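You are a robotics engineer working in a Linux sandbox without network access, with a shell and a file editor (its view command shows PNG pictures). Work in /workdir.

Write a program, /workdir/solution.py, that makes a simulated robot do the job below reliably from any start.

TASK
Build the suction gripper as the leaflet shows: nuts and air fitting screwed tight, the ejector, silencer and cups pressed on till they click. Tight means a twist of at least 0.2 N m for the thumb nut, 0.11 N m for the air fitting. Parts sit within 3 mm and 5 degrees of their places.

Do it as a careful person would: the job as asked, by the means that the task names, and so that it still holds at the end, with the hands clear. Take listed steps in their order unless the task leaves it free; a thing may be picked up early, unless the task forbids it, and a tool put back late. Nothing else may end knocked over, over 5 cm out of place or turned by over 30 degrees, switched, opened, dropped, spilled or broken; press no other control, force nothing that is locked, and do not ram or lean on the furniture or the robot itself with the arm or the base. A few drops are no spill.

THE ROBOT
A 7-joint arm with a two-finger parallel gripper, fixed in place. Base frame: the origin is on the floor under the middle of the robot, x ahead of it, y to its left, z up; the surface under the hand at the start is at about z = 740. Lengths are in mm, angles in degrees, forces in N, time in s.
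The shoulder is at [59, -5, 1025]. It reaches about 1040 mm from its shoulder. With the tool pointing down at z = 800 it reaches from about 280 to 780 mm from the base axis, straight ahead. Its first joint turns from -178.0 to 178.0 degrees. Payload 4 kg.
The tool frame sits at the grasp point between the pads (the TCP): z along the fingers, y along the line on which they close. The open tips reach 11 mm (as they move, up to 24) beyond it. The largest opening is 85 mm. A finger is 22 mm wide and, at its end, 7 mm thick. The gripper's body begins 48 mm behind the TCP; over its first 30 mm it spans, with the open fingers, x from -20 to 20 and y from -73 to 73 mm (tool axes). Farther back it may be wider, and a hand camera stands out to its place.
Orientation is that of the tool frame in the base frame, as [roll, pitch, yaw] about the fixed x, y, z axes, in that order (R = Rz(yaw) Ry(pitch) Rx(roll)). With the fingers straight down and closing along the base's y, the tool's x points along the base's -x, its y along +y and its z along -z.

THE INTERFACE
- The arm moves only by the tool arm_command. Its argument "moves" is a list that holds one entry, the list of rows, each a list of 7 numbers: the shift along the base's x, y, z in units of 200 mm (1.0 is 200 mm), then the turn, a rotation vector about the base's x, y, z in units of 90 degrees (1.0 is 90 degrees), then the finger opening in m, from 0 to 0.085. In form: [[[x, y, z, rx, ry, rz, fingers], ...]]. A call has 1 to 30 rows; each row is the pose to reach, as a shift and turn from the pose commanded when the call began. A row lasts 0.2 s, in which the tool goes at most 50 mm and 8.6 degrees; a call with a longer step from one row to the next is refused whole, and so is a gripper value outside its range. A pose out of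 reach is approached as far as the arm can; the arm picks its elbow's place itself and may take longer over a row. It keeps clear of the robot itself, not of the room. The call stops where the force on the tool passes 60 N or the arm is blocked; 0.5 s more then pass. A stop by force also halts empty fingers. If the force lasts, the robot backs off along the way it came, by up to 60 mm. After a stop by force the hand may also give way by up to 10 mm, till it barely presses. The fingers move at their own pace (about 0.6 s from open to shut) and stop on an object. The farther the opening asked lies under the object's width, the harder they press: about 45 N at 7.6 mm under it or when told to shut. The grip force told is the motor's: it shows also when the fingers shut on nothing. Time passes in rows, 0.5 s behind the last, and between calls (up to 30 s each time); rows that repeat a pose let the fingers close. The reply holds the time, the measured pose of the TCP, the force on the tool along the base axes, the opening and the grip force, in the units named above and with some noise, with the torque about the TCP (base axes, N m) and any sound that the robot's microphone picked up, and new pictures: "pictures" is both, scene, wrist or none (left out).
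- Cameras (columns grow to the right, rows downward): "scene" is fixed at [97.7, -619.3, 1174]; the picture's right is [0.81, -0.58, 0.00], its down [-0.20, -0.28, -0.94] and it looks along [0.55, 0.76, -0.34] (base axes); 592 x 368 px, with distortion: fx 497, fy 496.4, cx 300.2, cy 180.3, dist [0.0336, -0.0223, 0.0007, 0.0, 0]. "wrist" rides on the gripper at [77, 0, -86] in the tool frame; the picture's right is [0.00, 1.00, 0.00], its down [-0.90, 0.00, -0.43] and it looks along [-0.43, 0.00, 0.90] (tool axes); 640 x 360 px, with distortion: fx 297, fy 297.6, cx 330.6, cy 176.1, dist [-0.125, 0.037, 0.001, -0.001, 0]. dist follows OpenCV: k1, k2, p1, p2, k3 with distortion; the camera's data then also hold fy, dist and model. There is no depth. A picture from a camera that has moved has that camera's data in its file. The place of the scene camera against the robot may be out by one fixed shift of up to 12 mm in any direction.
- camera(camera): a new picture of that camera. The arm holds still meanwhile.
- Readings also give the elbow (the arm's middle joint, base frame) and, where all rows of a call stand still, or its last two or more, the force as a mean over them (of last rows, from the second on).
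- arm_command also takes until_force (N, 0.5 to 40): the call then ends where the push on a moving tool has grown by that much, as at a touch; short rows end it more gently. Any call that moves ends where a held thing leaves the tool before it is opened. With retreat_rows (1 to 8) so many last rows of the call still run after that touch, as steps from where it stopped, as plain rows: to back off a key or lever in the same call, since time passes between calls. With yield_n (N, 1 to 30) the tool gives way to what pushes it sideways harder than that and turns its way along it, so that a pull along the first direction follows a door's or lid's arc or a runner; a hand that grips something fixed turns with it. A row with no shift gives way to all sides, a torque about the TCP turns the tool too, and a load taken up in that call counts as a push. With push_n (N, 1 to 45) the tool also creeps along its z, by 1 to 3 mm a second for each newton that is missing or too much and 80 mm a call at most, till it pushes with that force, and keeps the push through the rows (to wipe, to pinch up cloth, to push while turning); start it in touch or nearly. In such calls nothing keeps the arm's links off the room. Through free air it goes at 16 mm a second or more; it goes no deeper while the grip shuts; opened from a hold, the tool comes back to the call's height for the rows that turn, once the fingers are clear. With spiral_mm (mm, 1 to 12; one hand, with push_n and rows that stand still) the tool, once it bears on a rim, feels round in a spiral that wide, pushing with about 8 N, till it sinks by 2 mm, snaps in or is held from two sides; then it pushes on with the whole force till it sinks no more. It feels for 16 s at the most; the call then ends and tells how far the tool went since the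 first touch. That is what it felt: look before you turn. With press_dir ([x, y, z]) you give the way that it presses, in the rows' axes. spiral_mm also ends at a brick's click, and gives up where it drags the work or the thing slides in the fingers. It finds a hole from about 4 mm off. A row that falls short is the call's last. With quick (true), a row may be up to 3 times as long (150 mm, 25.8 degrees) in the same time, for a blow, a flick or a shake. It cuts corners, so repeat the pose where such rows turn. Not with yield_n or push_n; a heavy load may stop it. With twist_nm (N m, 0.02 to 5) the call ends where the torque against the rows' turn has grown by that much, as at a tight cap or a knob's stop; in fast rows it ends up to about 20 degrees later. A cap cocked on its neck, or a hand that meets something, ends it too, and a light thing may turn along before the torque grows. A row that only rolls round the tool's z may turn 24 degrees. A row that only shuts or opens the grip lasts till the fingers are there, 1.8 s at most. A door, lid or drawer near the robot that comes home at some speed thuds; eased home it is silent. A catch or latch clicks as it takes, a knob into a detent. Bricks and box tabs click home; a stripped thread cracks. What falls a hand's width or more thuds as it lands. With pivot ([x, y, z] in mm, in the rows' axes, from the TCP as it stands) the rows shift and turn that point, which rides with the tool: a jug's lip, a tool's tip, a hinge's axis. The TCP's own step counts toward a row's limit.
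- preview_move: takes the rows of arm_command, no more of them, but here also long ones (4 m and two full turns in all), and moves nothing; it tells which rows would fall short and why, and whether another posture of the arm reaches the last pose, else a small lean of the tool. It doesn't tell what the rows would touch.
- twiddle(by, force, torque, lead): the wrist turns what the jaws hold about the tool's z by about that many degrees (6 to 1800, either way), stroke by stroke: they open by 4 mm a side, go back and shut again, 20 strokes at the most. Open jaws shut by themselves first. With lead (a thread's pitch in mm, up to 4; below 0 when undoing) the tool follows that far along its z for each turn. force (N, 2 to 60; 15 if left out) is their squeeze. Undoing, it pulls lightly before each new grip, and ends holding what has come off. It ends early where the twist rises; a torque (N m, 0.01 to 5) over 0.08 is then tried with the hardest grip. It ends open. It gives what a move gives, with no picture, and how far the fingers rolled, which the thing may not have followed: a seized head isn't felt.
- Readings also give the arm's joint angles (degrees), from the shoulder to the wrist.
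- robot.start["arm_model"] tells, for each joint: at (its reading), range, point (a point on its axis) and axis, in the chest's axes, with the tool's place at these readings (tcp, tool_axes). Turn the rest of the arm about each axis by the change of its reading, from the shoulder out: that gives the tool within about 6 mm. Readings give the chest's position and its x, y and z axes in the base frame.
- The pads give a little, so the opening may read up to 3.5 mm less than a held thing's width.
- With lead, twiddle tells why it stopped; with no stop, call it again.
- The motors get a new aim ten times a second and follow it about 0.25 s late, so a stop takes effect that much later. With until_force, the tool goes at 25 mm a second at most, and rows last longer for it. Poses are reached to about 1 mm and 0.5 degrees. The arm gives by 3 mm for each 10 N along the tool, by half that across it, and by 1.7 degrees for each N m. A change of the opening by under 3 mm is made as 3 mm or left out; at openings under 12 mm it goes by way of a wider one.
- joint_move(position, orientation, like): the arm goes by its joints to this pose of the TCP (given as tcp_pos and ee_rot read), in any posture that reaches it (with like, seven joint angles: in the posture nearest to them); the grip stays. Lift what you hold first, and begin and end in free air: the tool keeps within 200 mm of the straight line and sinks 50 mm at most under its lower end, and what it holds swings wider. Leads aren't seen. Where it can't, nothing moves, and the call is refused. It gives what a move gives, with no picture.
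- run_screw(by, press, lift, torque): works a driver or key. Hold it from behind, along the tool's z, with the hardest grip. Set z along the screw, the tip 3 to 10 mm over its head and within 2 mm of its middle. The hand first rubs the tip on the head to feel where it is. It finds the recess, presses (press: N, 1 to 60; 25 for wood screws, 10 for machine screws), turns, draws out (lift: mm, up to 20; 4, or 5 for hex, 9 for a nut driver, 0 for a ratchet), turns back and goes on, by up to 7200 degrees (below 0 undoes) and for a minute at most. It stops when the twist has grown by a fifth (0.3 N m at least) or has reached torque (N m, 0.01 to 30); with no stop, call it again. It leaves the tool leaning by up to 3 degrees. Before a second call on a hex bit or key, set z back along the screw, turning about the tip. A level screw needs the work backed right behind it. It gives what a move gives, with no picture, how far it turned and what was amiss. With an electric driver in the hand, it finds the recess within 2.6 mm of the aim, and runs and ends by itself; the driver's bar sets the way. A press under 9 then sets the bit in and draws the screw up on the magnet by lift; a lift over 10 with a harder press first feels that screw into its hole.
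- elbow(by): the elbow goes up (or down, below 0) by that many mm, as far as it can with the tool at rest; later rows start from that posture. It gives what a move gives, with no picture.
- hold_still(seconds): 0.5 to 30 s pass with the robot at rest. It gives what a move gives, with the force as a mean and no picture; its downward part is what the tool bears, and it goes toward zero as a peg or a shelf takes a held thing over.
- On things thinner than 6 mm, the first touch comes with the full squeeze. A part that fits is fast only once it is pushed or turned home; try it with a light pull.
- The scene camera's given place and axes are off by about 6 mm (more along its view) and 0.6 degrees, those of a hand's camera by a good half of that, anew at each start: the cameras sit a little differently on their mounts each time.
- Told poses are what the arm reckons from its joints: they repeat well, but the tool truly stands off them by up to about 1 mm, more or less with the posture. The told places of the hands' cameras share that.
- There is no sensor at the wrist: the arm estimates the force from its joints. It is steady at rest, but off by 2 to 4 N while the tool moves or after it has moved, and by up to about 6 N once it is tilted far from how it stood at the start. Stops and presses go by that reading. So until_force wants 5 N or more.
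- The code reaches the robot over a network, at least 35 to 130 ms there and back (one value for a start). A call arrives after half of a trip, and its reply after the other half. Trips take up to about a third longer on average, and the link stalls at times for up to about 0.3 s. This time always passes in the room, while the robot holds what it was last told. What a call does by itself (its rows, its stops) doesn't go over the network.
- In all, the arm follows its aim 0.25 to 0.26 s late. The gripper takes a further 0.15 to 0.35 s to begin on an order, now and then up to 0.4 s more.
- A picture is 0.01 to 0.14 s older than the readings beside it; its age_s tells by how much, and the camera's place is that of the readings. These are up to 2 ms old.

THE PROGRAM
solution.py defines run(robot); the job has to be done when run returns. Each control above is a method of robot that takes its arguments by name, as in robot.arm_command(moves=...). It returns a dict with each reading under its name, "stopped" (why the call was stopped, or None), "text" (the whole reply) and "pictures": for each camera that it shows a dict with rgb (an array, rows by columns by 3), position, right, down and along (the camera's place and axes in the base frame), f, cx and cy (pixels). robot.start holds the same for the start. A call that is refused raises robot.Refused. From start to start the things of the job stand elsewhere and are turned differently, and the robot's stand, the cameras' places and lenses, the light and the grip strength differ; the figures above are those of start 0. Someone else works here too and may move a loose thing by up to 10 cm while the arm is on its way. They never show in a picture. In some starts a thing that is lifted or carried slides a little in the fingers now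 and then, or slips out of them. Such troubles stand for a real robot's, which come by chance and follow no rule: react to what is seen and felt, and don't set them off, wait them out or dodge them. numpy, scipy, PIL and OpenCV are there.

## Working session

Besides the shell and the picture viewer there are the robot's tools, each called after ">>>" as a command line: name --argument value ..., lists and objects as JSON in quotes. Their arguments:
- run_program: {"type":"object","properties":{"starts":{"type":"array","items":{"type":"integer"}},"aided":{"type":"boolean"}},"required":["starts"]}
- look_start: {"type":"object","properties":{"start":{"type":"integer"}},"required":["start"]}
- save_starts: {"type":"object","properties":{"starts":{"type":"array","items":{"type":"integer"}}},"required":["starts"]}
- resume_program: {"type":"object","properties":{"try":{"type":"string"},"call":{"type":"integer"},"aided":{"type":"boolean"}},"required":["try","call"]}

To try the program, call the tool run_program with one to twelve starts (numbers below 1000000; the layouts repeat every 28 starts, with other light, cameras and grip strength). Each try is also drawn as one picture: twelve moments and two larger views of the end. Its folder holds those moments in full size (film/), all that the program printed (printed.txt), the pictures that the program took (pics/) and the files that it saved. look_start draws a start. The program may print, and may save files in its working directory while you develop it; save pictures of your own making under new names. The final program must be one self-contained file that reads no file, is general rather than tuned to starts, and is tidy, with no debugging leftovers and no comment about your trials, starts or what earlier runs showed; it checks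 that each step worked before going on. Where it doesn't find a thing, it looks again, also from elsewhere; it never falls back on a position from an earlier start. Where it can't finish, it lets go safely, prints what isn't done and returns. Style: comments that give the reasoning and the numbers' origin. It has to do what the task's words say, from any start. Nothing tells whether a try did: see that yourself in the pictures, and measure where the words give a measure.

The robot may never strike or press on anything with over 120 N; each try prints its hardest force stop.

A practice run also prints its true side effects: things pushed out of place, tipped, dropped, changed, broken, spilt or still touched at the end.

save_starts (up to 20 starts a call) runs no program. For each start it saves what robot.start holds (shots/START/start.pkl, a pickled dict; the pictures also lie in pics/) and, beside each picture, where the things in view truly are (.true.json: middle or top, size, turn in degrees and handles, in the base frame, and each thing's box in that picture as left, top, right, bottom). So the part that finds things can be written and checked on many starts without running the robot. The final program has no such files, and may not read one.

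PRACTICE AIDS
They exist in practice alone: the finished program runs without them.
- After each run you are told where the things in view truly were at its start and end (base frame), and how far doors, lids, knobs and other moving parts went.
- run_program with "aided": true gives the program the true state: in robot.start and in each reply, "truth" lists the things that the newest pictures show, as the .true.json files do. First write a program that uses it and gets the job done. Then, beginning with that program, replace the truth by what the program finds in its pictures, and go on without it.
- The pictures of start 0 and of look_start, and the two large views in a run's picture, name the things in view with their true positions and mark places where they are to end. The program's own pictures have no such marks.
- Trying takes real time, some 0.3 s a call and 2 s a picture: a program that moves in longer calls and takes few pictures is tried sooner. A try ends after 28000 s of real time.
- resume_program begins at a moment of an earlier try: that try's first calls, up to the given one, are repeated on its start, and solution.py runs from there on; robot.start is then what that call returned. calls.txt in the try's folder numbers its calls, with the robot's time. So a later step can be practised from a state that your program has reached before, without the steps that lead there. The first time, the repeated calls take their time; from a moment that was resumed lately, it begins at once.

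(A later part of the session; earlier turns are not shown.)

```bash
cd /workdir; cat src/30_view.py src/40_slab.py
```

```text
# ---------------------------------------------------------------- pictures

class Camera:
    """The hand camera: its lens, its mount (a Frame in tool axes, which the calibration corrects)
    and the colour that it gives to the grey board."""

    def __init__(self, picture, tool):
        self.focal = np.array([picture["f"], picture.get("fy", picture["f"])], np.float32)
        self.middle = np.array([picture["cx"], picture["cy"]], np.float32)
        self.dist = [float(k) for k in picture.get("dist", np.zeros(5))]
        axes = Rotation.from_matrix(np.column_stack([picture["right"], picture["down"], picture["along"]]))
        self.mount = Frame(tool.to_local(picture["position"]), tool.axes.T @ axes.as_matrix())
        self.neutral = np.ones(3, np.float32)

    def pixels(self, local):
        depth = np.maximum(local[..., 2], 1.0)
        x, y = local[..., 0] / depth, local[..., 1] / depth
        k1, k2, p1, p2, k3 = self.dist
        r2 = np.minimum(x * x + y * y, 3.0)     # the polynomial is only good inside the picture
        gain = 1 + r2 * (k1 + r2 * (k2 + r2 * k3))
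        return np.stack([x * gain + 2 * p1 * x * y + p2 * (r2 + 2 * x * x),
                         y * gain + 2 * p2 * x * y + p1 * (r2 + 2 * y * y)], -1) * self.focal + self.middle

    def rays(self, pixels):
        matrix = np.array([[self.focal[0], 0, self.middle[0]], [0, self.focal[1], self.middle[1]], [0, 0, 1]])
        flat = cv2.undistortPoints(np.asarray(pixels, float).reshape(-1, 1, 2), matrix, np.array(self.dist))[:, 0]
        return unit(np.column_stack([flat, np.ones(len(flat))]))


class View:
    """A picture of the hand camera. Its pose is the tool's pose times the mount: the told place
    of the camera is up to 10 mm out."""

    def __init__(self, camera, rgb, tool, opening):
        self.camera, self.rgb, self.tool, self.opening = camera, np.ascontiguousarray(rgb), tool, opening
        self.grey = self.rgb.astype(np.float32).mean(-1)
        self.refresh()

    def refresh(self):
        """Takes up a new calibration."""
        mount = self.camera.mount
        self.eye = Frame(self.tool.to_base(mount.origin), self.tool.axes @ mount.axes)
        self.known_maps = {}
        self.free = np.ones(self.grey.shape, np.uint8)
        fingers = [self.tool.to_base(box_corners(box)) for box in hand_boxes(self.opening)[:12]]
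        self.free = cv2.erode(self.without(fingers), np.ones((7, 7), np.uint8))

    def project(self, points):
        return self.camera.pixels(self.eye.to_local(points))

    def without(self, covers):
        """The mask of the pixels that neither the fingers nor these convex bodies cover."""
        mask = self.free.copy()
        for corners in covers:
            cv2.fillConvexPoly(mask, cv2.convexHull(np.round(self.project(corners)).astype(np.int32)), 0)
        return mask

    def sees(self, points):
        """Whether points lie in the picture and off the fingers."""
        return sample(self.free, self.project(points), cv2.INTER_NEAREST) > 0

    def at(self, image, points):
        """An image's values where points show; NaN for those out of sight."""
        return np.where(self.sees(points), sample(image, self.project(points)), np.nan)

    def colour(self, name):
        """How surely each pixel has a colour, from 0 to 1. With the grey board as neutral, warmth
        is log(red / blue) and green is the log of green over the other two. The cups have a warmth
        of -1.2; the bench a green of 0.17, the ejector 0.55. The warm things differ in green over
        warmth: brass 0.3, bronze 0.16, orange cloth 0, the fitting's red ring -0.28."""
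        smooth = cv2.GaussianBlur(self.rgb.astype(np.float32), (0, 0), 0.6)
        r, g, b = cv2.split(np.log((smooth + 8) / self.camera.neutral))
        warmth, green = r - b, g - (r + b) / 2
        if name == "blue":
            return ramp(-warmth, 0.15, 0.95)
        if name == "green":
            return ramp(green, 0.2, 0.45) * ramp(warmth, 0.3, 0.1)
        if name == "bench":
            return ramp(green, 0.04, 0.13) * ramp(green, 0.42, 0.32) * ramp(np.abs(warmth), 0.45, 0.3)
        if name == "white":
            around = cv2.medianBlur(cv2.resize(self.grey, None, fx=0.25, fy=0.25).astype(np.uint8), 31)
            bright = (self.grey + 8) / (cv2.resize(around, self.grey.shape[::-1]).astype(np.float32) + 8)
            return ramp(bright, 1.0, 1.45) * ramp(np.hypot(warmth - 0.1, 3 * green), 0.5, 0.25)
        warm = ramp(warmth, 0.2, 0.95)
        weight = warm * warm * warm
        hue = cv2.blur(green * weight, (5, 5)) / (cv2.blur(warmth * weight, (5, 5)) + 1e-3)
        return warm * {"gold": ramp(hue, 0.19, 0.25),
                       "bronze": ramp(hue, 0.05, 0.11) * ramp(hue, 0.28, 0.22),
                       "red": ramp(hue, -0.08, -0.17)}[name]

    def maps(self, name):
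        """What the contours of a part are matched with: its colour, the brightness in steps of
        30 %, the bench's colour, and the mask of the pixels in sight."""
        if name not in self.known_maps:
            shade = np.log(cv2.GaussianBlur(self.grey, (0, 0), 0.6) + 15) / 0.3
            self.known_maps = {name: cv2.merge([self.colour(name), shade, self.colour("bench"),
                                                self.free.astype(np.float32)])}
        return self.known_maps[name]


def ramp(values, zero, one):
    return np.clip((values - zero) / (one - zero), 0, 1)


def sample(image, pixels, mode=cv2.INTER_LINEAR):
    """An image's values at pixels of any shape; 0 outside."""
    flat = np.asarray(pixels, np.float32).reshape(-1, 2)
    padded = np.concatenate([flat, np.zeros((-len(flat) % 1024 + 1024, 2), np.float32)])
    values = cv2.remap(image, padded.reshape(-1, 1024, 2), None, mode)
    return values.reshape(len(padded), -1)[:len(flat)].reshape(pixels.shape[:-1] + image.shape[2:])


def mean_of_seen(values):
    """The mean along the first axis without the NaNs; 0 where there is nothing else."""
    return np.nansum(values, 0) / np.maximum(np.sum(~np.isnan(values), 0), 1)


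def level_grid(centre, half, cell, height):
    """Points of a level grid; the first index runs along x, the second along y."""
    x, y = (np.arange(-(h // cell), h // cell + 1) * cell + c for c, h in zip(centre, half))
    return np.stack([*np.meshgrid(x, y, indexing="ij"), np.full((len(x), len(y)), float(height))], -1)


def disc(radius):
    return (norm(level_grid((0, 0), (radius, radius), 1, 0)) <= radius + 0.3).astype(np.uint8)


# ---------------------------------------------------------------- the board, the manifold, the plate

# Sizes here and below were measured in close-up pictures. Places on the manifold count from the
# middle of its top face, with x along its long side and y towards the ports.
BORES = [(-32, 4.5), (32, 4.5), (-32, -47.5), (32, -47.5)]
STUDS = [(-78, -21.5), (78, -21.5)]
VAC_PORT, AIR_PORT = (-40, 41.5), (40, 41.5)
PLATE_PLACE = (0, -21.5)


def brightness(view):
    return view.grey


def off_bench(view):
    return 100 - 60 * view.colour("bench")


class Slab:
    """A block that is known by its top face: an outline and discs (x, y, z, radius, shade).
    `contrast` says how much brighter the face is than what lies round it, a disc's shade how much
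    brighter the disc is than the face. `blocks` are the boxes that stand on the face."""

    def __init__(self, half, thickness, contrast, discs=(), blocks=(), image=brightness):
        self.half, self.contrast, self.discs, self.image = np.array(half), contrast, discs, image
        self.boxes = np.array([(-half[0], half[0], -half[1], half[1], -thickness, 0), *blocks], float)
        self.frame = None
        points, outward, sign = [], [], []
        for k in (0, 1):
            for side in (-1, 1):
                for along in np.arange(3 - half[1 - k], half[1 - k] - 2, 4.0):
                    points.append([*np.roll([side * half[k], along], k), 0])
                    outward.append(side * np.eye(3)[k])
                    sign.append(-1 if contrast > 0 else 0)   # a dark block's sides are darker still
        for x, y, z, radius, shade in discs:
            for way in heading(np.arange(0, 360, 15)):
                points.append([x, y, z] + radius * way)
                outward.append(way)
                sign.append(-np.sign(shade))
        self.points, self.outward, self.sign = np.array(points), np.array(outward), np.array(sign)

    def at(self, place, height=0.0):
        return self.frame.to_base([*place, height])

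    def bodies(self):
        return [self.frame.to_base(box_corners(box)) for box in self.boxes]

    def search(self, views, centre, half, height):
        """Coarse place and yaw: correlates the face's pattern with the views laid on its level."""
        cell = self.half.max() / 48
        grid = level_grid(centre, half, cell, height)
        plans = [np.log(view.at(self.image(view), grid) + 10) for view in views]
        plan = mean_of_seen([plan - mean_of_seen(plan.ravel()) for plan in plans]).astype(np.float32)
        patch, best = level_grid((0, 0), (64 * cell, 64 * cell), cell, 0), -np.inf
        for yaw in range(0, 360, 4):
            local = (patch @ yawed(yaw))[..., :2]
            off = (np.abs(local) - self.half).max(-1) / cell
            pattern = self.contrast * balanced((off < 0) & (off > -5), (off > 0) & (off < 5))
            for x, y, _, radius, shade in self.discs:
                off = norm(local - [x, y]) - radius
                pattern += 2 * shade / len(self.discs) * balanced(off < 0, (off > 0) & (off < 6))
            score = cv2.filter2D(plan, -1, pattern.astype(np.float32), borderType=cv2.BORDER_CONSTANT)
            if score.max() > best:
                best = score.max()
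                self.frame = Frame(grid.reshape(-1, 3)[score.argmax()], yawed(yaw))

    def edges(self, view, image, visible, reach):
        """The contour points for which the view has an edge within `reach` mm: the points, the
        edges' pixels and normals, and how many points were in sight."""
        points, outward = self.frame.to_base(self.points), self.outward @ self.frame.axes.T
        pixels = view.project(points)
        tangents = unit(view.project(points + np.cross(self.frame.axes[:, 2], outward)) - pixels)
        normals = tangents[:, ::-1] * [1, -1]
        normals *= np.sign(np.sum(normals * (view.project(points + outward) - pixels), -1))[:, None]
        span = max(2.5, reach * view.camera.focal[0] / norm(self.frame.origin - view.eye.origin))
        steps = np.arange(-span - 1, span + 1.01, 0.5)
        probes = pixels[:, None] + normals[:, None] * steps[:, None]
        shade = np.mean([sample(image, probes + k * tangents[:, None]) for k in (-1.2, 0, 1.2)], 0)
        slope = shade[:, 2:] - shade[:, :-2]
        slope = np.where(self.sign[:, None] == 0, np.abs(slope), slope * self.sign[:, None])
        rows, peak = np.arange(len(points)), np.argmax(slope * (1 - 0.5 * (steps[1:-1] / span) ** 2), 1)
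        inner = np.clip(peak, 1, slope.shape[1] - 2)
        before, top, after = (slope[rows, inner + k] for k in (-1, 0, 1))
        between = np.clip(0.25 * (after - before) / np.maximum(2 * top - before - after, 1e-6), -0.5, 0.5)
        pixels = pixels + normals * (steps[inner + 1] + between)[:, None]
        seen = (sample(visible, probes, cv2.INTER_NEAREST) > 0).all(1)
        found = seen & (peak == inner) & (top > 1.5 + 0.03 * shade[rows, inner + 1])
        return self.points[found], pixels[found], normals[found], seen.sum()

    def fit(self, views, doubt, reaches=(5, 2.5, 1.2), covers=(), mount_doubt=()):
        """Lays the contour onto the views' edges. `doubt` says how far the frame may be off (three
        shifts in mm, three turns in degrees); with `mount_doubt` the camera's mount is corrected
        as well. Returns the share of the visible contour that lies on an edge."""
        camera = views[0].camera
        first_frame, first_mount = self.frame, camera.mount
        images = [(view, self.image(view), view.without(covers)) for view in views]
        doubt = np.array([*doubt, *mount_doubt], float)
        step = np.zeros(len(doubt))

        def misses(step):
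            frame = first_frame.nudged(step[:6])
            mount = first_mount.nudged(step[6:]) if mount_doubt else first_mount
            return np.concatenate([
                np.sum((camera.pixels(mount.to_local(view.tool.to_local(frame.to_base(points)))) - pixels) * normals, -1)
                for view, (points, pixels, normals, _) in zip(views, edges)])

        for reach in reaches:
            edges = [self.edges(*image, reach) for image in images]
            step = robust_solve(misses, step, doubt, tolerance=0.4 * reach)
            self.frame = first_frame.nudged(step[:6])
            if mount_doubt:
                camera.mount = first_mount.nudged(step[6:])
                for view in views:
                    view.refresh()
        return np.sum(np.abs(misses(step)) < 1) / (20 + sum(edge[3] for edge in edges))


def balanced(plus, minus):
    """A pattern that measures the mean over one area less that over another."""
    return plus / plus.sum() - minus / minus.sum()


def robust_solve(misses, step, doubt, tolerance):
    """Gauss-Newton steps that give little weight to misses beyond the tolerance."""
    for _ in range(4):
        miss = misses(step)
        slopes = np.column_stack([(misses(step + e) - miss) / 0.01 for e in 0.01 * np.eye(len(step))])
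        weighted = slopes.T / (1 + (miss / tolerance) ** 2) / 4    # neighbours' errors go together
        step = step - np.linalg.solve(weighted @ slopes + np.diag(doubt ** -2), weighted @ miss + step / doubt ** 2)
    return step


def new_board():
    """The kit board with its two racks and the plate's rails; its x points away from the robot."""
    return Slab((165, 310), 10, 1.0, image=off_bench, blocks=[
        (-136, 136, 132, 164, 0, 8), (22, 136, -228, -194, 0, 8), (-151, -81, 51, 60, 0, 8), (-151, -81, -60, -51, 0, 8)])


def new_manifold():
    holes = [(*place, 0, 9, -1) for place in BORES] + [(*VAC_PORT, 0, 10, -1), (*AIR_PORT, 0, 7.7, -1)]
    return Slab((95, 63.1), 38, -0.5, holes + [(*place, 3.5, 10.8, 2) for place in STUDS],
                [(x - 4, x + 4, y - 4, y + 4, 0, 19) for x, y in STUDS])


def new_plate():
    holes = [(x, y - PLATE_PLACE[1], -0.8, 7.2, -1) for x, y in BORES] + [(x, 0, -0.8, 4.7, -1) for x, _ in STUDS]
    return Slab((92, 38), 6, 1.0, holes, [(-15, 15, -6, 6, 0, 18)])
```

```bash
cd /workdir; cat src/50_part.py src/60_bench.py
```

```text
# ---------------------------------------------------------------- the small parts

# How a contour shows in a picture.
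BY_COLOUR, BY_CONTRAST, DARK_INSIDE = 0, 1, 2


class Kind:
    """A turned part. `profile` lists (height, radius) from the end that goes down; `coloured` is
    the range of heights that has the colour, the rest being steel; `holes` are (height, radius)."""

    def __init__(self, name, colour, spot, profile, grips, coloured=(-1, 99), holes=(), either_end=False,
                 may_drop=0.0, give=0.5):
        self.name, self.colour, self.spot, self.either_end = name, colour, spot, either_end
        self.grips, self.may_drop, self.give = grips, may_drop, give
        heights, self.radii = np.array(profile, float).T
        self.length, self.radius = heights[-1], self.radii.max()
        self.heights = heights + 1e-3 * np.arange(len(heights))
        self.coloured, self.holes = coloured, holes
        self.mark = (max(coloured[0], 0) + min(coloured[1], self.length)) / 2
        self.contours = None

    def radius_at(self, height):
        return np.interp(height, self.heights, self.radii, left=0, right=0)

    def first_hit(self, points, eye):
        """For rays from the eye through the points: whether they meet the part, how far beyond
        the points, and whether that spot is coloured."""
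        beyond = np.arange(-self.length - self.radius, self.length + self.radius, 0.5)
        path = points[:, None] + unit(points - eye)[:, None] * beyond[:, None]
        inside = np.hypot(path[..., 0], path[..., 1]) < self.radius_at(path[..., 2])
        first, hit = inside.argmax(1), inside.any(1)
        height = path[np.arange(len(points)), first, 2]
        return hit, np.where(hit, beyond[first], np.inf), hit & (height > self.coloured[0]) & (height < self.coloured[1])

    def contour(self, slant):
        """72 points of the contours seen from 190 mm at `slant` degrees off the axis (towards +y):
        place, outward normal, how the contour shows, and the length that each point stands for."""
        eye = np.array([0, 190 * np.sin(np.radians(slant)), 190 * np.cos(np.radians(slant)) + self.length / 2])
        points, tangents, holes = [], [], []
        for index, (height, radius) in enumerate([*zip(self.heights, self.radii), *self.holes]):
            for way in heading(np.linspace(0, 360, int(4.2 * radius), endpoint=False)):
                points.append(radius * way + height * UP)
                tangents.append(np.cross(way, UP))
                holes.append(index >= len(self.heights))
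        for side in (-1, 1):
            for height in np.arange(0.75, self.length, 1.5):
                points.append([side * self.radius_at(height), 0, height])
                tangents.append([side * (self.radius_at(height + 0.2) - self.radius_at(height - 0.2)), 0, 0.4])
                holes.append(False)
        points, holes = np.array(points), np.array(holes)
        normals = np.cross(unit(tangents), unit(points - eye))
        lengths = 1.5 * norm(normals)
        normals = unit(normals)
        normals[holes] *= np.sign(np.sum(normals * points * [1, 1, 0], -1))[holes, None]
        hit_in, depth_in, colour_in = self.first_hit(points - 0.4 * normals, eye)
        hit_out, depth_out, colour_out = self.first_hit(points + 0.4 * normals, eye)
        normals[~holes & np.where(colour_in != colour_out, colour_out, hit_out & ~hit_in)] *= -1
        outer = (hit_in != hit_out) | (colour_in != colour_out)
        in_front = np.minimum(depth_in, depth_out) > -1.5
        corner = in_front & hit_in & hit_out & (np.abs(points[:, 1]) > 0.01) & (np.minimum(depth_in, depth_out) < 1.5)
        shows = np.where(holes, DARK_INSIDE, np.where(colour_in != colour_out, BY_COLOUR, BY_CONTRAST))
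        lengths *= np.where(holes, 2.0 * corner, np.where(outer, 1.0, 0.4 * corner))
        picks = np.searchsorted(np.cumsum(lengths), (np.arange(72) + 0.5) / 72 * lengths.sum())
        return points[picks] - self.length / 2 * UP, normals[picks], shows[picks], lengths.sum() / 72

    def evidence(self, view, centres, axes, width):
        """How well a view bears out each of many poses, probing `width` mm to both sides of the
        contours: the sum over the contour's length, and the length that was in sight."""
        if self.contours is None:
            self.contours = [np.array(c, np.float32) for c in zip(*map(self.contour, range(0, 181, 10)))]
        centres, axes = view.eye.to_local(centres), axes @ view.eye.axes
        across = unit(np.cross(axes, centres) + 1e-6)
        frames = np.stack([across, np.cross(axes, across), axes], 1).astype(np.float32)
        points, normals, shows, length = (c[np.round(angle(axes, -centres) / 10).astype(int)] for c in self.contours)
        points, normals = points @ frames + centres[:, None].astype(np.float32), width * normals @ frames
        maps = view.maps(self.colour)
        inner, outer = (sample(maps, view.camera.pixels(points + side * normals)) for side in (-1, 1))
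        colour, shade, bench = np.moveaxis(inner - outer, -1, 0)[:3]
        contrast = np.hypot(shade, bench)
        value = np.where(shows == BY_COLOUR, colour, np.where(shows == DARK_INSIDE, np.tanh(-shade / 2), np.tanh(contrast) - 0.3 * inner[..., 2]))
        seen = inner[..., 3] * outer[..., 3]
        return length * np.sum(seen * (value - 0.2), 1), length * seen.sum(1)


FILTER = Kind("filter", "bronze", 5.5, [(0, 8), (14, 8)], grips=(6, 8), either_end=True, may_drop=6)
STEM = Kind("stem", "gold", 3, [(0, 8.5), (9, 8.5), (9, 11.8), (12, 11.8), (12, 6.2), (47, 6.2), (49, 4), (58, 4)],
            grips=(24, 32), coloured=(49, 99))
NUT = Kind("thumb nut", "gold", 9, [(0, 13.5), (14, 13.5)], grips=(3.5, 6), holes=[(0, 4), (14, 4)],
           either_end=True, may_drop=6)
FITTING = Kind("air fitting", "red", 4, [(0, 6), (7, 6), (7, 10.7), (28, 10.7), (28, 9), (32, 9)], grips=(18,),
               coloured=(28.2, 99))
EJECTOR = Kind("ejector", "green", 11, [(0, 9), (22, 9), (22, 10.8), (47, 10.8), (47, 6), (55, 6)], grips=(34,))
SILENCER = Kind("silencer", "white", 9, [(0, 11.5), (27, 11.5), (30, 9)], grips=(12, 17), holes=[(0, 6.5)], may_drop=1)
CUP = Kind("cup", "blue", 11, [(0, 8.8), (9, 8.8), (11.5, 13.3), (14.5, 13.3), (16.7, 10), (19, 14.4), (22, 14.4),
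                               (24, 10.5), (30, 16)], grips=(12, 17), give=3.0)
KINDS = [CUP, EJECTOR, NUT, FILTER, FITTING, STEM, SILENCER]


class Part:
    """A part's middle and its axis, which points to the end that is to go up."""

    def __init__(self, kind, centre, axis, score=0.0):
        self.kind, self.centre, self.axis, self.score = kind, np.array(centre, float), unit(axis), score

    @property
    def stands(self):
        return self.axis[2] > 0.99999

    def to_base(self, frame):
        return Part(self.kind, frame.to_base(self.centre), frame.axes @ self.axis, self.score)

    def to_local(self, frame):
        return Part(self.kind, frame.to_local(self.centre), self.axis @ frame.axes, self.score)

    def at(self, height):
        return self.centre + np.multiply.outer(height - self.kind.length / 2, self.axis)

    def distance(self, points):
        """How far points lie outside the cylinder that wraps the part."""
        along = np.clip((points - self.centre) @ self.axis, -self.kind.length / 2, self.kind.length / 2)
        off = points - self.centre - np.multiply.outer(along, self.axis)
        beyond = off @ self.axis
        across = np.sqrt(np.maximum(np.sum(off ** 2, -1) - beyond ** 2, 0))
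        return np.hypot(beyond, np.maximum(across - self.kind.radius_at(np.clip(along + self.kind.length / 2, 0.01, self.kind.length - 0.01)), 0))

    def surface(self, spacing=2.0):
        heights = np.union1d(np.arange(0, self.kind.length, spacing), self.kind.heights)
        first, second = basis(self.axis)
        ring = heading(np.arange(0, 360, 5 * spacing)) @ np.array([first, second, self.axis])
        return (self.at(heights)[:, None] + self.kind.radius_at(heights)[:, None, None] * ring).reshape(-1, 3)


class Fitter:
    """Fits one kind of part to some views. With a `ground` (a Relief), the part has to rest on it."""

    # Stages of the search: (probe width, scatter) in mm.
    COARSE = [(4, 3), (3.5, 2.5), (3, 2), (2.5, 1.5), (2, 1.5), (2, 1), (1.5, 1), (1.5, 0.8), (1, 0.7)]
    FINE = [(1.2, 0.8), (1, 0.6), (1, 0.5), (0.8, 0.4), (0.8, 0.4), (0.8, 0.3), (0.8, 0.25), (0.8, 0.2)]

    def __init__(self, kind, views, ground=None):
        self.kind, self.views, self.ground = kind, views, ground

    def rims(self, centres, axes):
        """Points on the part's rims, among them the lowest of each."""
        level = unit(np.cross(axes, UP + 1e-6))
        ring = heading(np.arange(0, 360, 45)) @ np.stack([level, np.cross(axes, level), axes], 1)
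        middles = centres[:, None] + (self.kind.heights - self.kind.length / 2)[:, None] * axes[:, None]
        return (middles[:, :, None] + self.kind.radii[:, None, None] * ring[:, None]).reshape(len(centres), -1, 3)

    def misfit(self, centres, axes):
        """How far poses sink into the ground or float over it. Its steps are known to 2 mm."""
        if self.ground is None:
            return np.zeros(len(centres))
        rims = self.rims(centres, axes)
        return np.maximum(self.ground.rise(rims, -2), 0) + np.maximum(-self.ground.rise(rims, 3), 0)

    def scores(self, centres, axes, width):
        total, length = np.sum([self.kind.evidence(view, centres, axes, width) for view in self.views], 0)
        return total - 0.03 * length * np.minimum(self.misfit(centres, axes), 10)

    def climb(self, centres, axes, stages, shifts=np.eye(3), swings=np.eye(3)):
        """Improves several poses side by side. At each stage it scatters trial poses round each one,
        along the given directions of shift and swing, and moves it to the mean of the best."""
        chance = np.random.default_rng(0)
        lever = np.hypot(self.kind.length / 2.5, self.kind.radius / 2)
        for width, scatter in stages:
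            steps = chance.normal(0, scatter, (2, 20, 3))
            steps = np.hstack([steps, -steps])
            trial_centres = centres[:, None] + steps[0] @ shifts
            trial_axes = unit(axes[:, None] + steps[1] @ swings / lever)
            value = self.scores(trial_centres.reshape(-1, 3), trial_axes.reshape(-1, 3), width)
            best = np.argsort(-value.reshape(len(centres), -1))[:, :6, None]
            centres = np.take_along_axis(trial_centres, best, 1).mean(1)
            axes = unit(np.take_along_axis(trial_axes, best, 1).mean(1))
        return centres, axes

    def best(self, centres, axes):
        """The best of some poses as a Part. Its score is the evidence per length of contour."""
        value = self.scores(centres, axes, 1.0)
        centre, axis = centres[value.argmax()], axes[value.argmax()]
        length = sum(self.kind.evidence(view, centre[None], axis[None], 1.0)[1][0] for view in self.views)
        return Part(self.kind, centre, -axis if self.kind.either_end and axis[2] < 0 else axis, value.max() / (length + 20))

    def from_spot(self, spot):
        """Fits a part, lying any way, whose coloured stretch was seen near `spot`."""
        kind, index = self.kind, np.arange(400)
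        rise = 1 - index / 399 * (1 if kind.either_end else 2)
        axes = heading(137.508 * index) * np.sqrt(1 - rise ** 2)[:, None] + rise[:, None] * UP   # an even spiral
        centres = spot - (kind.mark - kind.length / 2) * axes
        sight = sum(unit(view.eye.origin - spot) for view in self.views)
        for _ in range(2):     # a spot is least sure along the line of sight
            centres = centres + self.ground.rise(self.rims(centres, axes), 0)[:, None] * sight / sight[2]
        value = self.scores(centres, axes, 3.0)
        seeds = []
        for _ in range(7):
            seeds.append(value.argmax())
            value[angle(axes, axes[seeds[-1]]) < 25] = -np.inf
        part = self.best(*self.climb(centres[seeds], axes[seeds], self.COARSE))
        # Ends that look alike are told apart only in the fine fit, so it tries both ways round.
        part = self.best(*self.climb(np.array([part.centre] * 2), np.array([part.axis, -part.axis]), self.FINE))
        # A small tilt cannot last: the lowest thing to lean on tips a nut by 15 degrees.
        tilt = angle(part.axis, UP)
        if tilt < 30:
            standing = self.standing(part.centre)
            if norm(standing.centre - part.centre) < 6 and (tilt < 10 or standing.score > 0.85 * part.score):
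                return standing
        return part

    def standing(self, place):
        """Fits a part that stands on its lower end near a place."""
        foot = self.ground.with_margin(2)[self.ground.cells(place)]
        centre = np.array([[*place[:2], foot + self.kind.length / 2]])
        return self.best(*self.climb(centre, UP[None], self.FINE + self.FINE[-2:], np.diag([1, 1, 0]), np.zeros((3, 3))))


def colour_spots(kind, views, lowest, highest):
    """Places in space where the views agree on a spot of a kind's colour and size, best first."""
    images, lines = [], []
    for view in views:
        size = kind.spot * view.camera.focal[0] / (view.eye.origin[2] - lowest - 20)
        colour = view.maps(kind.colour)[..., 0] * view.free
        image = blurred(colour, size) - blurred(colour, 2 * size)
        images.append(image)
        rows, columns = np.nonzero((image > 0.07) & (image == cv2.dilate(image, np.ones((9, 9), np.uint8))))
        if len(rows):
            rays = view.camera.rays(np.column_stack([columns, rows])) @ view.eye.axes.T
            rays = rays[rays[:, 2] < -0.4]
            lengths = (np.arange(lowest, highest, 1.5) - view.eye.origin[2]) / rays[:, 2:]
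            lines.append(view.eye.origin + rays[:, None] * lengths[..., None])
    if not lines:
        return []
    lines = np.vstack(lines)
    values = np.array([view.at(np.minimum(image, 0.3), lines) for view, image in zip(views, images)])
    second = np.sort(np.nan_to_num(values), 0)[-2]            # it takes two views to fix a place
    agreement = mean_of_seen(values) + second
    rows, best = np.arange(len(lines)), agreement.argmax(1)
    return [lines[row, best[row]] for row in np.argsort(-agreement[rows, best]) if second[row, best[row]] > 0.06]


def blurred(image, size):
    """Nearly a Gaussian blur, at a cost that does not grow with its size."""
    width = 2 * int(size) + 1
    for _ in range(3):
        image = cv2.blur(image, (width, width))
    return image


# ---------------------------------------------------------------- what is on the bench

LEVEL_DOUBT = (10, 10, 1, 0.2, 0.2, 5)


class Bench:
    """All that the pictures have told about the things on the bench."""

    def __init__(self):
        self.board, self.manifold, self.plate = new_board(), new_manifold(), new_plate()
        self.loose, self.fitted = [], []
        self.clutter = None

    @property
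    def level(self):
        return self.board.frame.origin[2] - 10

    def map_clutter(self, views):
        """Whatever is neither board nor bare bench in every view is some larger thing: the bin,
        the cloth, the leaflet. Its height is a guess that rises inwards like the leaflet's slope."""
        grid = level_grid((0, 0), (420, 540), 3, -10)
        places = self.board.frame.to_base(grid)
        bare = np.any([view.at(cv2.blur(view.colour("bench"), (3, 3)), places) > 0.55 for view in views], 0)
        _, patches, sizes, _ = cv2.connectedComponentsWithStats(cv2.morphologyEx(bare.astype(np.uint8), cv2.MORPH_OPEN, disc(1)))
        bare = (patches > 0) & (sizes[patches, cv2.CC_STAT_AREA] > 300)  # not the green in drawings
        front = grid[:, 0, 0][np.argmax(bare.sum(1) > 100)]              # the bench ends here
        taken = ~bare & (grid[..., 0] > front + 6) & (np.abs(grid[..., :2]) > self.board.half + 6).any(-1)
        taken = cv2.morphologyEx(taken.astype(np.uint8), cv2.MORPH_OPEN, disc(6))   # drops the small parts
        inside = 3 * cv2.distanceTransform(taken, cv2.DIST_L2, 3)
        self.clutter = np.where(taken, np.minimum(70 + 1.2 * inside, 190), 0).astype(np.float32)

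    def clutter_at(self, points):
        """How high the larger things may stand over the bench at these places."""
        cells = self.board.frame.to_local(points)[..., 1::-1] / 3 + np.array(self.clutter.shape[::-1]) // 2
        return sample(self.clutter, cells, cv2.INTER_NEAREST)

    def find_parts(self, views, centre, radius):
        """Replaces what is known about the loose parts within a circle by what the views show."""
        def within(point, extra=0):
            return norm((point - centre)[:2]) < radius + extra

        found = []
        for kind in KINDS:
            tried, fits = [], []
            for spot in colour_spots(kind, views, self.level + 2, self.level + 100):
                if (not within(spot, 30) or any(norm(spot - other) < kind.spot + 4 for other in tried)
                        or self.clutter_at(spot) > 95 or any(part.distance(spot) < 3 for part in self.fitted + found)):
                    continue
                tried.append(spot)
                near = sorted((view for view in views if view.sees(spot)), key=lambda view: norm(view.eye.origin - spot))
                fits.append(Fitter(kind, near[:4], self.ground(spot)).from_spot(spot))
            for part in sorted(fits, key=lambda part: -part.score):
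                if part.score > 0.2 and self.clutter_at(part.centre) < 85 and not any(
                        other.distance(part.centre) < 3 or part.distance(other.centre) < 3 for other in self.fitted + found):
                    found.append(part)
        found = [part for part in found if within(part.centre)]
        self.loose = found + [part for part in self.loose if not within(part.centre)
                              and all(norm(part.centre - other.centre) > 12 for other in found)]

    def ground(self, place):
        """What a loose part may rest on near a place."""
        return Relief(self, place, (80, 80), 1, parts=[])


class Relief:
    """A height map of a piece of the bench."""

    def __init__(self, bench, centre, half, cell, parts, slabs=None, clutter=False):
        grid = level_grid(centre[:2], half, cell, bench.level)
        self.corner, self.cell, self.grid = grid[0, 0, :2], cell, grid
        self.heights = (bench.level + (bench.clutter_at(grid) if clutter else 0 * grid[..., 2])).astype(np.float32)
        for slab in (bench.board, bench.manifold, bench.plate) if slabs is None else slabs:
            up = slab.frame.axes[:, 2]
            for box in slab.boxes:
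                top = grid + UP * ((box[5] - (grid - slab.frame.origin) @ up) / up[2])[..., None]
                local = slab.frame.to_local(top)[..., :2]
                covered = ((local > box[[0, 2]]) & (local < box[[1, 3]])).all(-1)
                self.heights[covered] = np.maximum(self.heights, top[..., 2])[covered]
        for part in parts:
            points = part.surface(1.0)
            points = points[(np.abs(points[:, :2] - centre[:2]) < half).all(1)]
            layer = np.zeros_like(self.heights)
            np.maximum.at(layer, self.cells(points), points[:, 2])
            if len(points):
                self.heights = np.maximum(self.heights, cv2.morphologyEx(layer, cv2.MORPH_CLOSE, disc(part.kind.radius // cell + 1)))
        self.widened = {}

    def cells(self, points):
        return tuple(np.clip(((points[..., k] - self.corner[k]) / self.cell + 0.5).astype(np.int32), 0, size - 1)
                     for k, size in enumerate(self.heights.shape))

    def with_margin(self, margin):
        """The map with everything widened by a margin, or narrowed by one below 0."""
        if margin not in self.widened:
            self.widened[margin] = (cv2.dilate if margin > 0 else cv2.erode)(self.heights, disc(abs(margin) / self.cell))
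        return self.widened[margin]

    def rise(self, points, margin):
        """How far each set of points has to go up to be above the map."""
        return np.max(self.with_margin(margin)[self.cells(points)] - points[..., 2], -1)
```

```bash
cd /workdir; cat src/65_plan.py src/70_eyes.py exp/e5.py
```

```text
# ---------------------------------------------------------------- choosing grasps

# What a grasp is for: to fit the part, to stand it up on the board, or to lay it there so that
# the next grasp can stand it up.
FIT, STAND, LAY = 0, 1, 2


class Grasp:
    """A pose of the hand, with the width of what it takes and the opening it comes with."""

    def __init__(self, pos, rot, width, opening, cost, purpose=FIT, drop=0.0):
        self.pos, self.rot, self.width, self.opening = pos, rot, width, opening
        self.cost, self.purpose, self.drop = cost, purpose, drop


def ways_in(rot):
    """The steepest direction along which open fingers slide past what is between them."""
    return unit(UP - rot[..., 2:, 1] * rot[..., 1])


def doubt_of(points):
    """The clearance that points of the hand keep from the ground: the hand's shape is known
    best at the tips."""
    return np.interp(points[:, 2], [-50, 5], [5, 1.2])


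class Room:
    """Rates poses of the hand near a place by the room round it and by the arm's reach."""

    # Cost by the margin (mm) that is kept from the sides of known things, and from the larger
    # things' guessed shape, which the hand may feel its way into if there is no other way.
    KNOWN = {0: 7, 1.5: 4, 3: 2, 6: 0.7, 12: 0}
    GUESSED = {-30: 16, -16: 11, -6: 6, 3: 2, 12: 0}

    def __init__(self, arm, bench, centre, half=(260, 260), cell=1.0, leave_out=None):
        self.arm = arm
        parts = [part for part in bench.loose + bench.fitted if part is not leave_out]
        slabs = [slab for slab in (bench.board, bench.manifold, bench.plate) if slab is not leave_out]
        self.known = Relief(bench, centre, half, cell, parts, slabs)
        self.guessed = Relief(bench, centre, np.add(half, 100), 3, [], [], clutter=True)

    def reach_cost(self, pos, rot):
        stretch, bend, roll = self.arm.posture(pos, rot)
        cost = 3 * ramp(stretch, 0.92, 0.98) + 3 * ramp(stretch, 0.42, 0.345) + 2 * ramp(np.abs(roll), 110, 158)
        return np.where(self.arm.reaches(pos, rot) & self.arm.reaches(pos + 30 * ways_in(rot), rot), cost, np.inf)

    def room_cost(self, pos, rot, points):
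        """For poses of a hand that has these points, on the last 20 mm of its way in."""
        cost = np.zeros(len(pos))
        tips = np.flatnonzero(points[:, 2] > points[:, 2].max() - 5)
        for first in range(0, len(pos), 200000 // len(points)):
            batch = slice(first, first + 200000 // len(points))
            placed = pos[batch, None] + points @ rot[batch].transpose(0, 2, 1) - doubt_of(points)[:, None] * UP
            placed = np.hstack([placed] + [placed[:, tips] + back * ways_in(rot[batch])[:, None] for back in (8, 20)])
            for relief, prices, worst in ((self.known, self.KNOWN, np.inf), (self.guessed, self.GUESSED, 25)):
                cells, price = relief.cells(placed), np.full(len(placed), worst, float)
                for margin in prices:
                    price[(relief.with_margin(margin)[cells] < placed[..., 2]).all(1)] = prices[margin]
                cost[batch] += price
        return cost

    def cost(self, pos, rot, width, opening):
        """The whole cost of poses at which the fingers move between two openings."""
        cost = self.reach_cost(pos, rot)
        fine = np.isfinite(cost)
        shut = hand_points(width)
        cost[fine] += self.room_cost(pos[fine], rot[fine], np.vstack([hand_points(opening), shut[shut[:, 2] > 10]]))
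        return cost


@cache
def holds_for(kind):
    """Ways in which a part can sit between the pads, its axis slanting in their plane: the axis
    and the middle in tool axes, the width, the cost, the purpose and the drop at letting go."""
    slant, x, z = (grid.ravel() for grid in np.meshgrid(
        np.arange(-140, 141, 10), np.arange(-30, 31, 2), np.arange(-30, 31, 2)))
    axes = np.column_stack([np.sin(np.radians(slant)), 0 * x, -np.cos(np.radians(slant))])
    heights = np.arange(0.25, kind.length, 0.5)
    radii = kind.radius_at(heights)
    line = np.column_stack([x, z])[:, None] + (heights - kind.length / 2)[:, None] * axes[:, None, ::2]
    outside = np.maximum(np.abs(line[..., 0]) - 11, line[..., 1])     # of the pad; z counts from its tip
    radius = np.max(radii * (outside < 1.5), 1)
    touching = (outside < -1) & (radii > radius[:, None] - kind.give)
    contact = 0.5 * touching.sum(1)
    good = contact >= 4
    axes, radius, contact, touching = axes[good], radius[good], contact[good], touching[good]
    widths = 2 * np.round(radius * 2) / 2
    centres = np.column_stack([x[good], 0 * radius, z[good] + tip_reach(widths)])
    off_middle = np.abs(np.sum(touching * (heights - kind.length / 2), 1) / touching.sum(1))
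    cost = 5 * ramp(contact, 13, 4) + 0.06 * off_middle + 2 * ramp(np.min(np.where(touching, outside[good], 0), 1), -6, -1)
    # How far the hand would reach below the part when that stands on the board, or lies on it.
    sides = np.cross(axes, [0, 1, 0]) * -np.sign(axes[:, :1] + 1e-9)
    below = np.zeros((2, len(axes)))
    for width in np.unique(widths):
        corners = np.vstack([box_corners(box) for box in hand_boxes(width)])
        for row, (up, depth) in enumerate(((axes, kind.length / 2), (sides, kind.radius))):
            lowest = np.min(up @ corners.T - 1.5 * doubt_of(corners), 1) - np.sum(up * centres, 1)
            below[row, widths == width] = np.maximum(-lowest - depth, 0)[widths == width]
    stands = below[0] <= kind.may_drop
    drops = np.where(stands, below[0], below[1])
    cost += np.where(stands, 12 + 1.5 * (1 - axes[:, 2] ** 2), 24) + 0.4 * drops
    good = stands | (below[1] <= 3)
    return [column[good] for column in (axes, centres, widths, cost, np.where(stands, STAND, LAY), drops)]


def turns_that_align(tool_axes, axis, closing):
    """Orientations of the tool that bring axes in its xz plane onto `axis`, its y onto `closing`."""
    y = np.broadcast_to([0.0, 1.0, 0.0], tool_axes.shape)
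    there = np.stack(np.broadcast_arrays(axis, closing, np.cross(axis, closing)), -1)
    return there @ np.stack([tool_axes, y, np.cross(tool_axes, y)], -2)


def plan_grasp(room, part, failed):
    """The cheapest grasp of a loose part, keeping away from those that failed."""
    kind = part.kind
    axes, centres, widths, costs, purposes, drops = holds_for(kind)
    if part.stands:
        for rank, height in enumerate(kind.grips):
            width = 2 * kind.radius_at(np.arange(height, kind.length, 0.25)).max()
            centre = [0, 0, tip_reach(width) + height - kind.length / 2]
            axes, centres = np.vstack([axes, -UP]), np.vstack([centres, centre])
            widths, costs = np.append(widths, width), np.append(costs, 0.7 * rank)
            purposes, drops = np.append(purposes, FIT), np.append(drops, 0)
    level = unit(np.cross(part.axis, UP + 1e-6))
    closings = heading(np.arange(0, 360, 15)) @ np.array([level, np.cross(part.axis, level), UP])
    closings = closings[np.abs(closings[:, 2]) < 0.72]
    slants, slant_of = np.unique(np.round(axes, 6), axis=0, return_inverse=True)
    turns = turns_that_align(slants[:, None], part.axis, closings)
    holds, ways = np.nonzero(turns[slant_of.ravel(), :, 2, 2] < -0.45)
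    rot = turns[slant_of.ravel()[holds], ways]
    pos = part.centre - np.einsum("nij,nj->ni", rot, centres[holds])
    base = costs[holds] + 3 * np.abs(rot[:, 2, 1]) + 1.5 * (1 - rot[:, 2, 2] ** 2)
    for grasp in failed:
        base += 10 * ((angle(rot[..., 2], grasp.rot[:, 2]) < 12) & (np.abs(rot[..., 1] @ grasp.rot[:, 1]) > 0.95)
                      & (norm(pos - grasp.pos) < 25))
    best, reach = None, room.reach_cost(pos, rot)
    for width in np.unique(widths):
        for gap, price in ((13, 0), (7, 2)):
            # The tips alone sort out most; of each orientation the best three are then rated in full.
            picks = np.flatnonzero((widths[holds] == width) & (base + reach + price < (best.cost if best else np.inf)))
            tips = np.vstack([box_corners(box)[1::2] for box in (*hand_boxes(width + gap)[[0, 6]], *hand_boxes(width)[[0, 6]])])
            rough = base[picks] + room.room_cost(pos[picks], rot[picks], tips)
            family = (slant_of.ravel()[holds[picks]] * 24 + ways[picks])[np.isfinite(rough)]
            picks, rough = picks[np.isfinite(rough)], rough[np.isfinite(rough)]
            order = np.lexsort((rough, family))
            picks = picks[order[np.arange(len(order)) - np.searchsorted(family[order], family[order]) < 3]]
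            total = base[picks] + price + room.cost(pos[picks], rot[picks], width, width + gap)
            if len(picks) and total.min() < (best.cost if best else np.inf):
                k = picks[total.argmin()]
                best = Grasp(pos[k], rot[k], width, width + gap, total.min(), purposes[holds[k]], drops[holds[k]])
    return best


def plan_put_down(arm, bench, held, grasp):
    """The hand's pose that stands or lays a held part on a free spot of the board."""
    board = bench.board.frame
    room = Room(arm, bench, board.origin, (380, 520), 2.0)
    flat = np.abs(room.known.heights - board.origin[2]) < 1.5
    space = 2 * cv2.distanceTransform(flat.astype(np.uint8), cv2.DIST_L2, 5)
    spots = room.known.grid[::9, ::9].reshape(-1, 3) + 10 * UP
    reach = norm((spots - arm.shoulder)[:, :2])
    price = (8 * ramp(space[::9, ::9].ravel(), 65, 15) + 0.005 * norm(spots - arm.pos)
             + 5 * ramp(reach, 620, 700) + 3 * ramp(reach, 420, 320) + 99 * (space[::9, ::9].ravel() < held.kind.radius + 5))
    best = np.argsort(price)[:60]
    closings = heading(np.arange(0, 360, 15))
    if grasp.purpose == STAND:
        rot, height = turns_that_align(held.axis, UP, closings), held.kind.length / 2
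    else:
        rot, height = turns_that_align(held.axis, np.cross(closings, UP) * np.sign(held.axis[0]), closings), held.kind.radius
    spot, way = np.repeat(best, len(rot)), np.tile(np.arange(len(rot)), len(best))
    pos = spots[spot] + (height + grasp.drop) * UP - rot[way] @ held.centre
    total = price[spot] + room.cost(pos, rot[way], grasp.width, grasp.width + 14) + 0.004 * norm(turn_vector(rot @ arm.rot.T))[way]
    k = total.argmin()
    return Grasp(pos[k], rot[way[k]], grasp.width, grasp.width + 14, total[k], grasp.purpose, grasp.drop)


# ---------------------------------------------------------------- moving about and looking

class Unfinished(Exception):
    """A step that could not be done."""


class Rover:
    """The arm on the bench: it moves clear of what is known and takes the pictures that tell more."""

    def __init__(self, robot):
        self.arm, self.bench = Arm(robot), Bench()
        picture = robot.start["pictures"]["wrist"]
        self.camera = Camera(picture, self.arm.tool)
        self.first_view = View(self.camera, picture["rgb"], self.arm.tool, self.arm.width)
        self.load = np.zeros((0, 3))         # points of what the hand holds, in tool axes

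    def surroundings(self):
        bench = self.bench
        return Relief(bench, bench.board.frame.origin, (420, 540), 3, bench.loose + bench.fitted, clutter=True)

    def go(self, pos, rot, **options):
        """To a pose by a way that passes 15 mm over all that is known, and no higher: what slips
        out of the fingers should not fall far."""
        arm = self.arm
        places, turns = arm.route(pos, rot)
        points = np.vstack([hand_points(max(arm.width, 1), 1.5), hand_points(max(arm.opening, arm.width, 1), 1.5), self.load])
        points = places[:, None] + points @ turns.transpose(0, 2, 1)
        if self.bench.clutter is None:
            rise = np.full(len(places), 0.0)
        else:
            rise = np.maximum(self.surroundings().rise(points, 12) + 15, 0)
        lifted = places[:, 2] + rise
        lifted = np.minimum(np.maximum.accumulate(lifted), np.maximum.accumulate(lifted[::-1])[::-1])
        lifted = np.max([lifted, np.r_[lifted[1:], 0], np.r_[0, lifted[:-1]]], 0) if rise.any() else lifted
        places = arm.within_reach(np.column_stack([places[:, :2], lifted]), turns)
        return arm.along([*places, pos], [*turns, rot], **options)

    def view(self):
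        """The picture that came with the last move."""
        arm = self.arm
        return View(self.camera, arm.reply["pictures"]["wrist"]["rgb"], arm.tool, max(arm.width, 1))

    def look(self, target, offset, lean=12, yaw=None):
        """Takes a picture that has the target at `offset` in the camera's axes, or farther off
        where things are in the hand's way. The hand leans as the arm's reach needs it."""
        arm, mount = self.arm, self.camera.mount
        yaw = bearing(target - arm.shoulder) if yaw is None else yaw
        relief = self.surroundings() if self.bench.clutter is not None else None
        for change in sorted(range(-30, 50, 4), key=abs):
            rot = hand_down(yaw, lean + change)
            for farther in np.arange(1, 2.5, 0.1):
                pos = target - rot @ mount.to_base(farther * np.array(offset))
                if relief is None or relief.rise(pos + hand_points(85, 1.5) @ rot.T, 12) < -15:
                    break
            if 0.38 < arm.posture(pos, rot)[0] < 0.96:
                break
        arm.opening = 85.0
        self.go(pos, rot, rest=2, picture=True)
        return self.view()

    def calibrate(self):
        """Finds the board and the manifold, and corrects the camera's mount from three views of
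        the manifold between which the hand only turns about its own axis."""
        arm, bench, camera = self.arm, self.bench, self.camera
        ahead = np.array([570.0, 70.0, 740.0])
        views = [self.look(ahead + [0, side, 0], (0, -90, 430), lean=12, yaw=0) for side in (-110, 110)]
        camera.neutral = np.median(np.vstack([view.rgb[view.free > 0] for view in views]), 0).astype(np.float32) + 8
        bench.manifold.search(views, ahead, (360, 460), 788)
        rough, frames, close = bench.manifold.frame.origin, [], []
        for yaw in bearing(rough - arm.shoulder) + np.array([-100, 0, 100]):
            self.go(rough + 100 * UP, hand_down(yaw), rest=3, picture=True)
            close.append(self.view())
            bench.manifold.search(close[-1:], rough, (150, 150), 788)
            bench.manifold.fit(close[-1:], (10, 10, 10, 1, 1, 5), (6, 4, 2.5, 1.2))
            frames.append(bench.manifold.frame)
        # Each view puts the manifold off its true place by the mount's error, turned with the hand.
        rows = np.vstack([np.hstack([np.eye(3), -view.tool.axes]) for view in close] + [[0, 0, 1, 0, 0, 0]])
        solution = np.linalg.lstsq(rows, np.hstack([frame.origin for frame in frames] + [788]), rcond=None)[0]
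        bench.manifold.frame = Frame(solution[:3], frames[1].axes)
        camera.mount = Frame(camera.mount.origin + solution[3:], camera.mount.axes)
        for view in views + close:
            view.refresh()
        share = bench.manifold.fit(views + close, (3, 3, 1, 1, 1, 1), (3, 2, 1.2), mount_doubt=(3, 3, 3, 0.6, 0.6, 0.6))
        self.balance(close)
        for view in views + close:
            view.refresh()
        bench.board.search(views, ahead, (480, 640), bench.manifold.frame.origin[2] - 38)
        if abs(bench.board.frame.yaw) > 90:
            bench.board.frame = Frame(bench.board.frame.origin, bench.board.frame.axes @ yawed(180))
        bench.board.fit(views, (10, 10, 0.1, 0.05, 0.05, 3), (12, 6, 3))
        self.calibration = views + close
        return share

    def balance(self, views):
        """Takes the board round the manifold, the commonest thing there, as neutral grey."""
        grid = level_grid((0, 0), (135, 80), 3, -38)
        ring = self.bench.manifold.frame.to_base(grid[(np.abs(grid[..., :2]) > (105, 72)).any(-1)])
        colours = np.vstack([sample(view.rgb, view.project(ring))[view.sees(ring)] for view in views]) + 8.0
        colours = colours[colours.mean(1) > np.percentile(colours.mean(1), 40)]
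        self.camera.neutral = np.median(colours / colours.mean(1, keepdims=True), 0).astype(np.float32)

    def survey(self):
        """Twelve overlapping views of the board and the bench round it."""
        board = self.bench.board
        return [self.look(board.at((x, y * way)), (0, -30, 270), lean=lean, yaw=board.frame.yaw)
                for x, lean, way in ((-150, 8, 1), (0, 18, -1), (160, 30, 1)) for y in (-280, -95, 95, 280)]

import time,pickle
def run(robot):
    t0=time.time(); r=Rover(robot); arm,bench=r.arm,r.bench; log=[('start',robot.start)]; out=open('log.txt','w')
    call=arm.call; tag=['cal']
    def logged(control,**a):
        rep=call(control,**a)
        if rep.get('pictures'): log.append((tag[0],rep))
        print(tag[0],rep['time_s'],arm.pos,rep['joint angles'],rep['stopped'],file=out); return rep
    arm.call=logged
    try:
        print('share',r.calibrate(),r.camera.mount.origin.round(1),bench.board.frame.origin.round(1),bench.board.frame.yaw.round(1)); tag[0]='survey'
        V=r.survey()
        bench.manifold.fit(r.calibration+V,(3,3,3,1,1,1),(2,1.2),mount_doubt=(3,3,3,.6,.6,.6))
        bench.board.frame.origin[2]=bench.manifold.frame.origin[2]-38; bench.board.fit(V,(5,5,.1,.05,.05,2),(5,3,2))
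        bench.plate.search(V,bench.board.frame.origin,(300,440),764); bench.plate.fit(V,(10,10,10,20,20,5),(14,10,7,5,3,2,1.2))
        bench.map_clutter(V+r.calibration[:2]); t=time.time(); bench.find_parts(V,bench.board.frame.origin,600); print('find',len(bench.loose),round(time.time()-t,1))
        pickle.dump((r.camera,bench),open('state.pkl','wb')) if 0 else None
        todo=list(bench.loose)
        while todo:
            p=min(todo,key=lambda p:norm(p.centre-arm.pos)); todo.remove(p); tag[0]=('close',p.kind.name,p.centre.tolist())
            for off in ((-65,-40,170),(0,15,170),(65,-40,170)): r.look(p.centre,off)
    finally:
        pickle.dump(log,open('log.pkl','wb')); print('total',round(time.time()-t0),arm.reply['time_s'])
```

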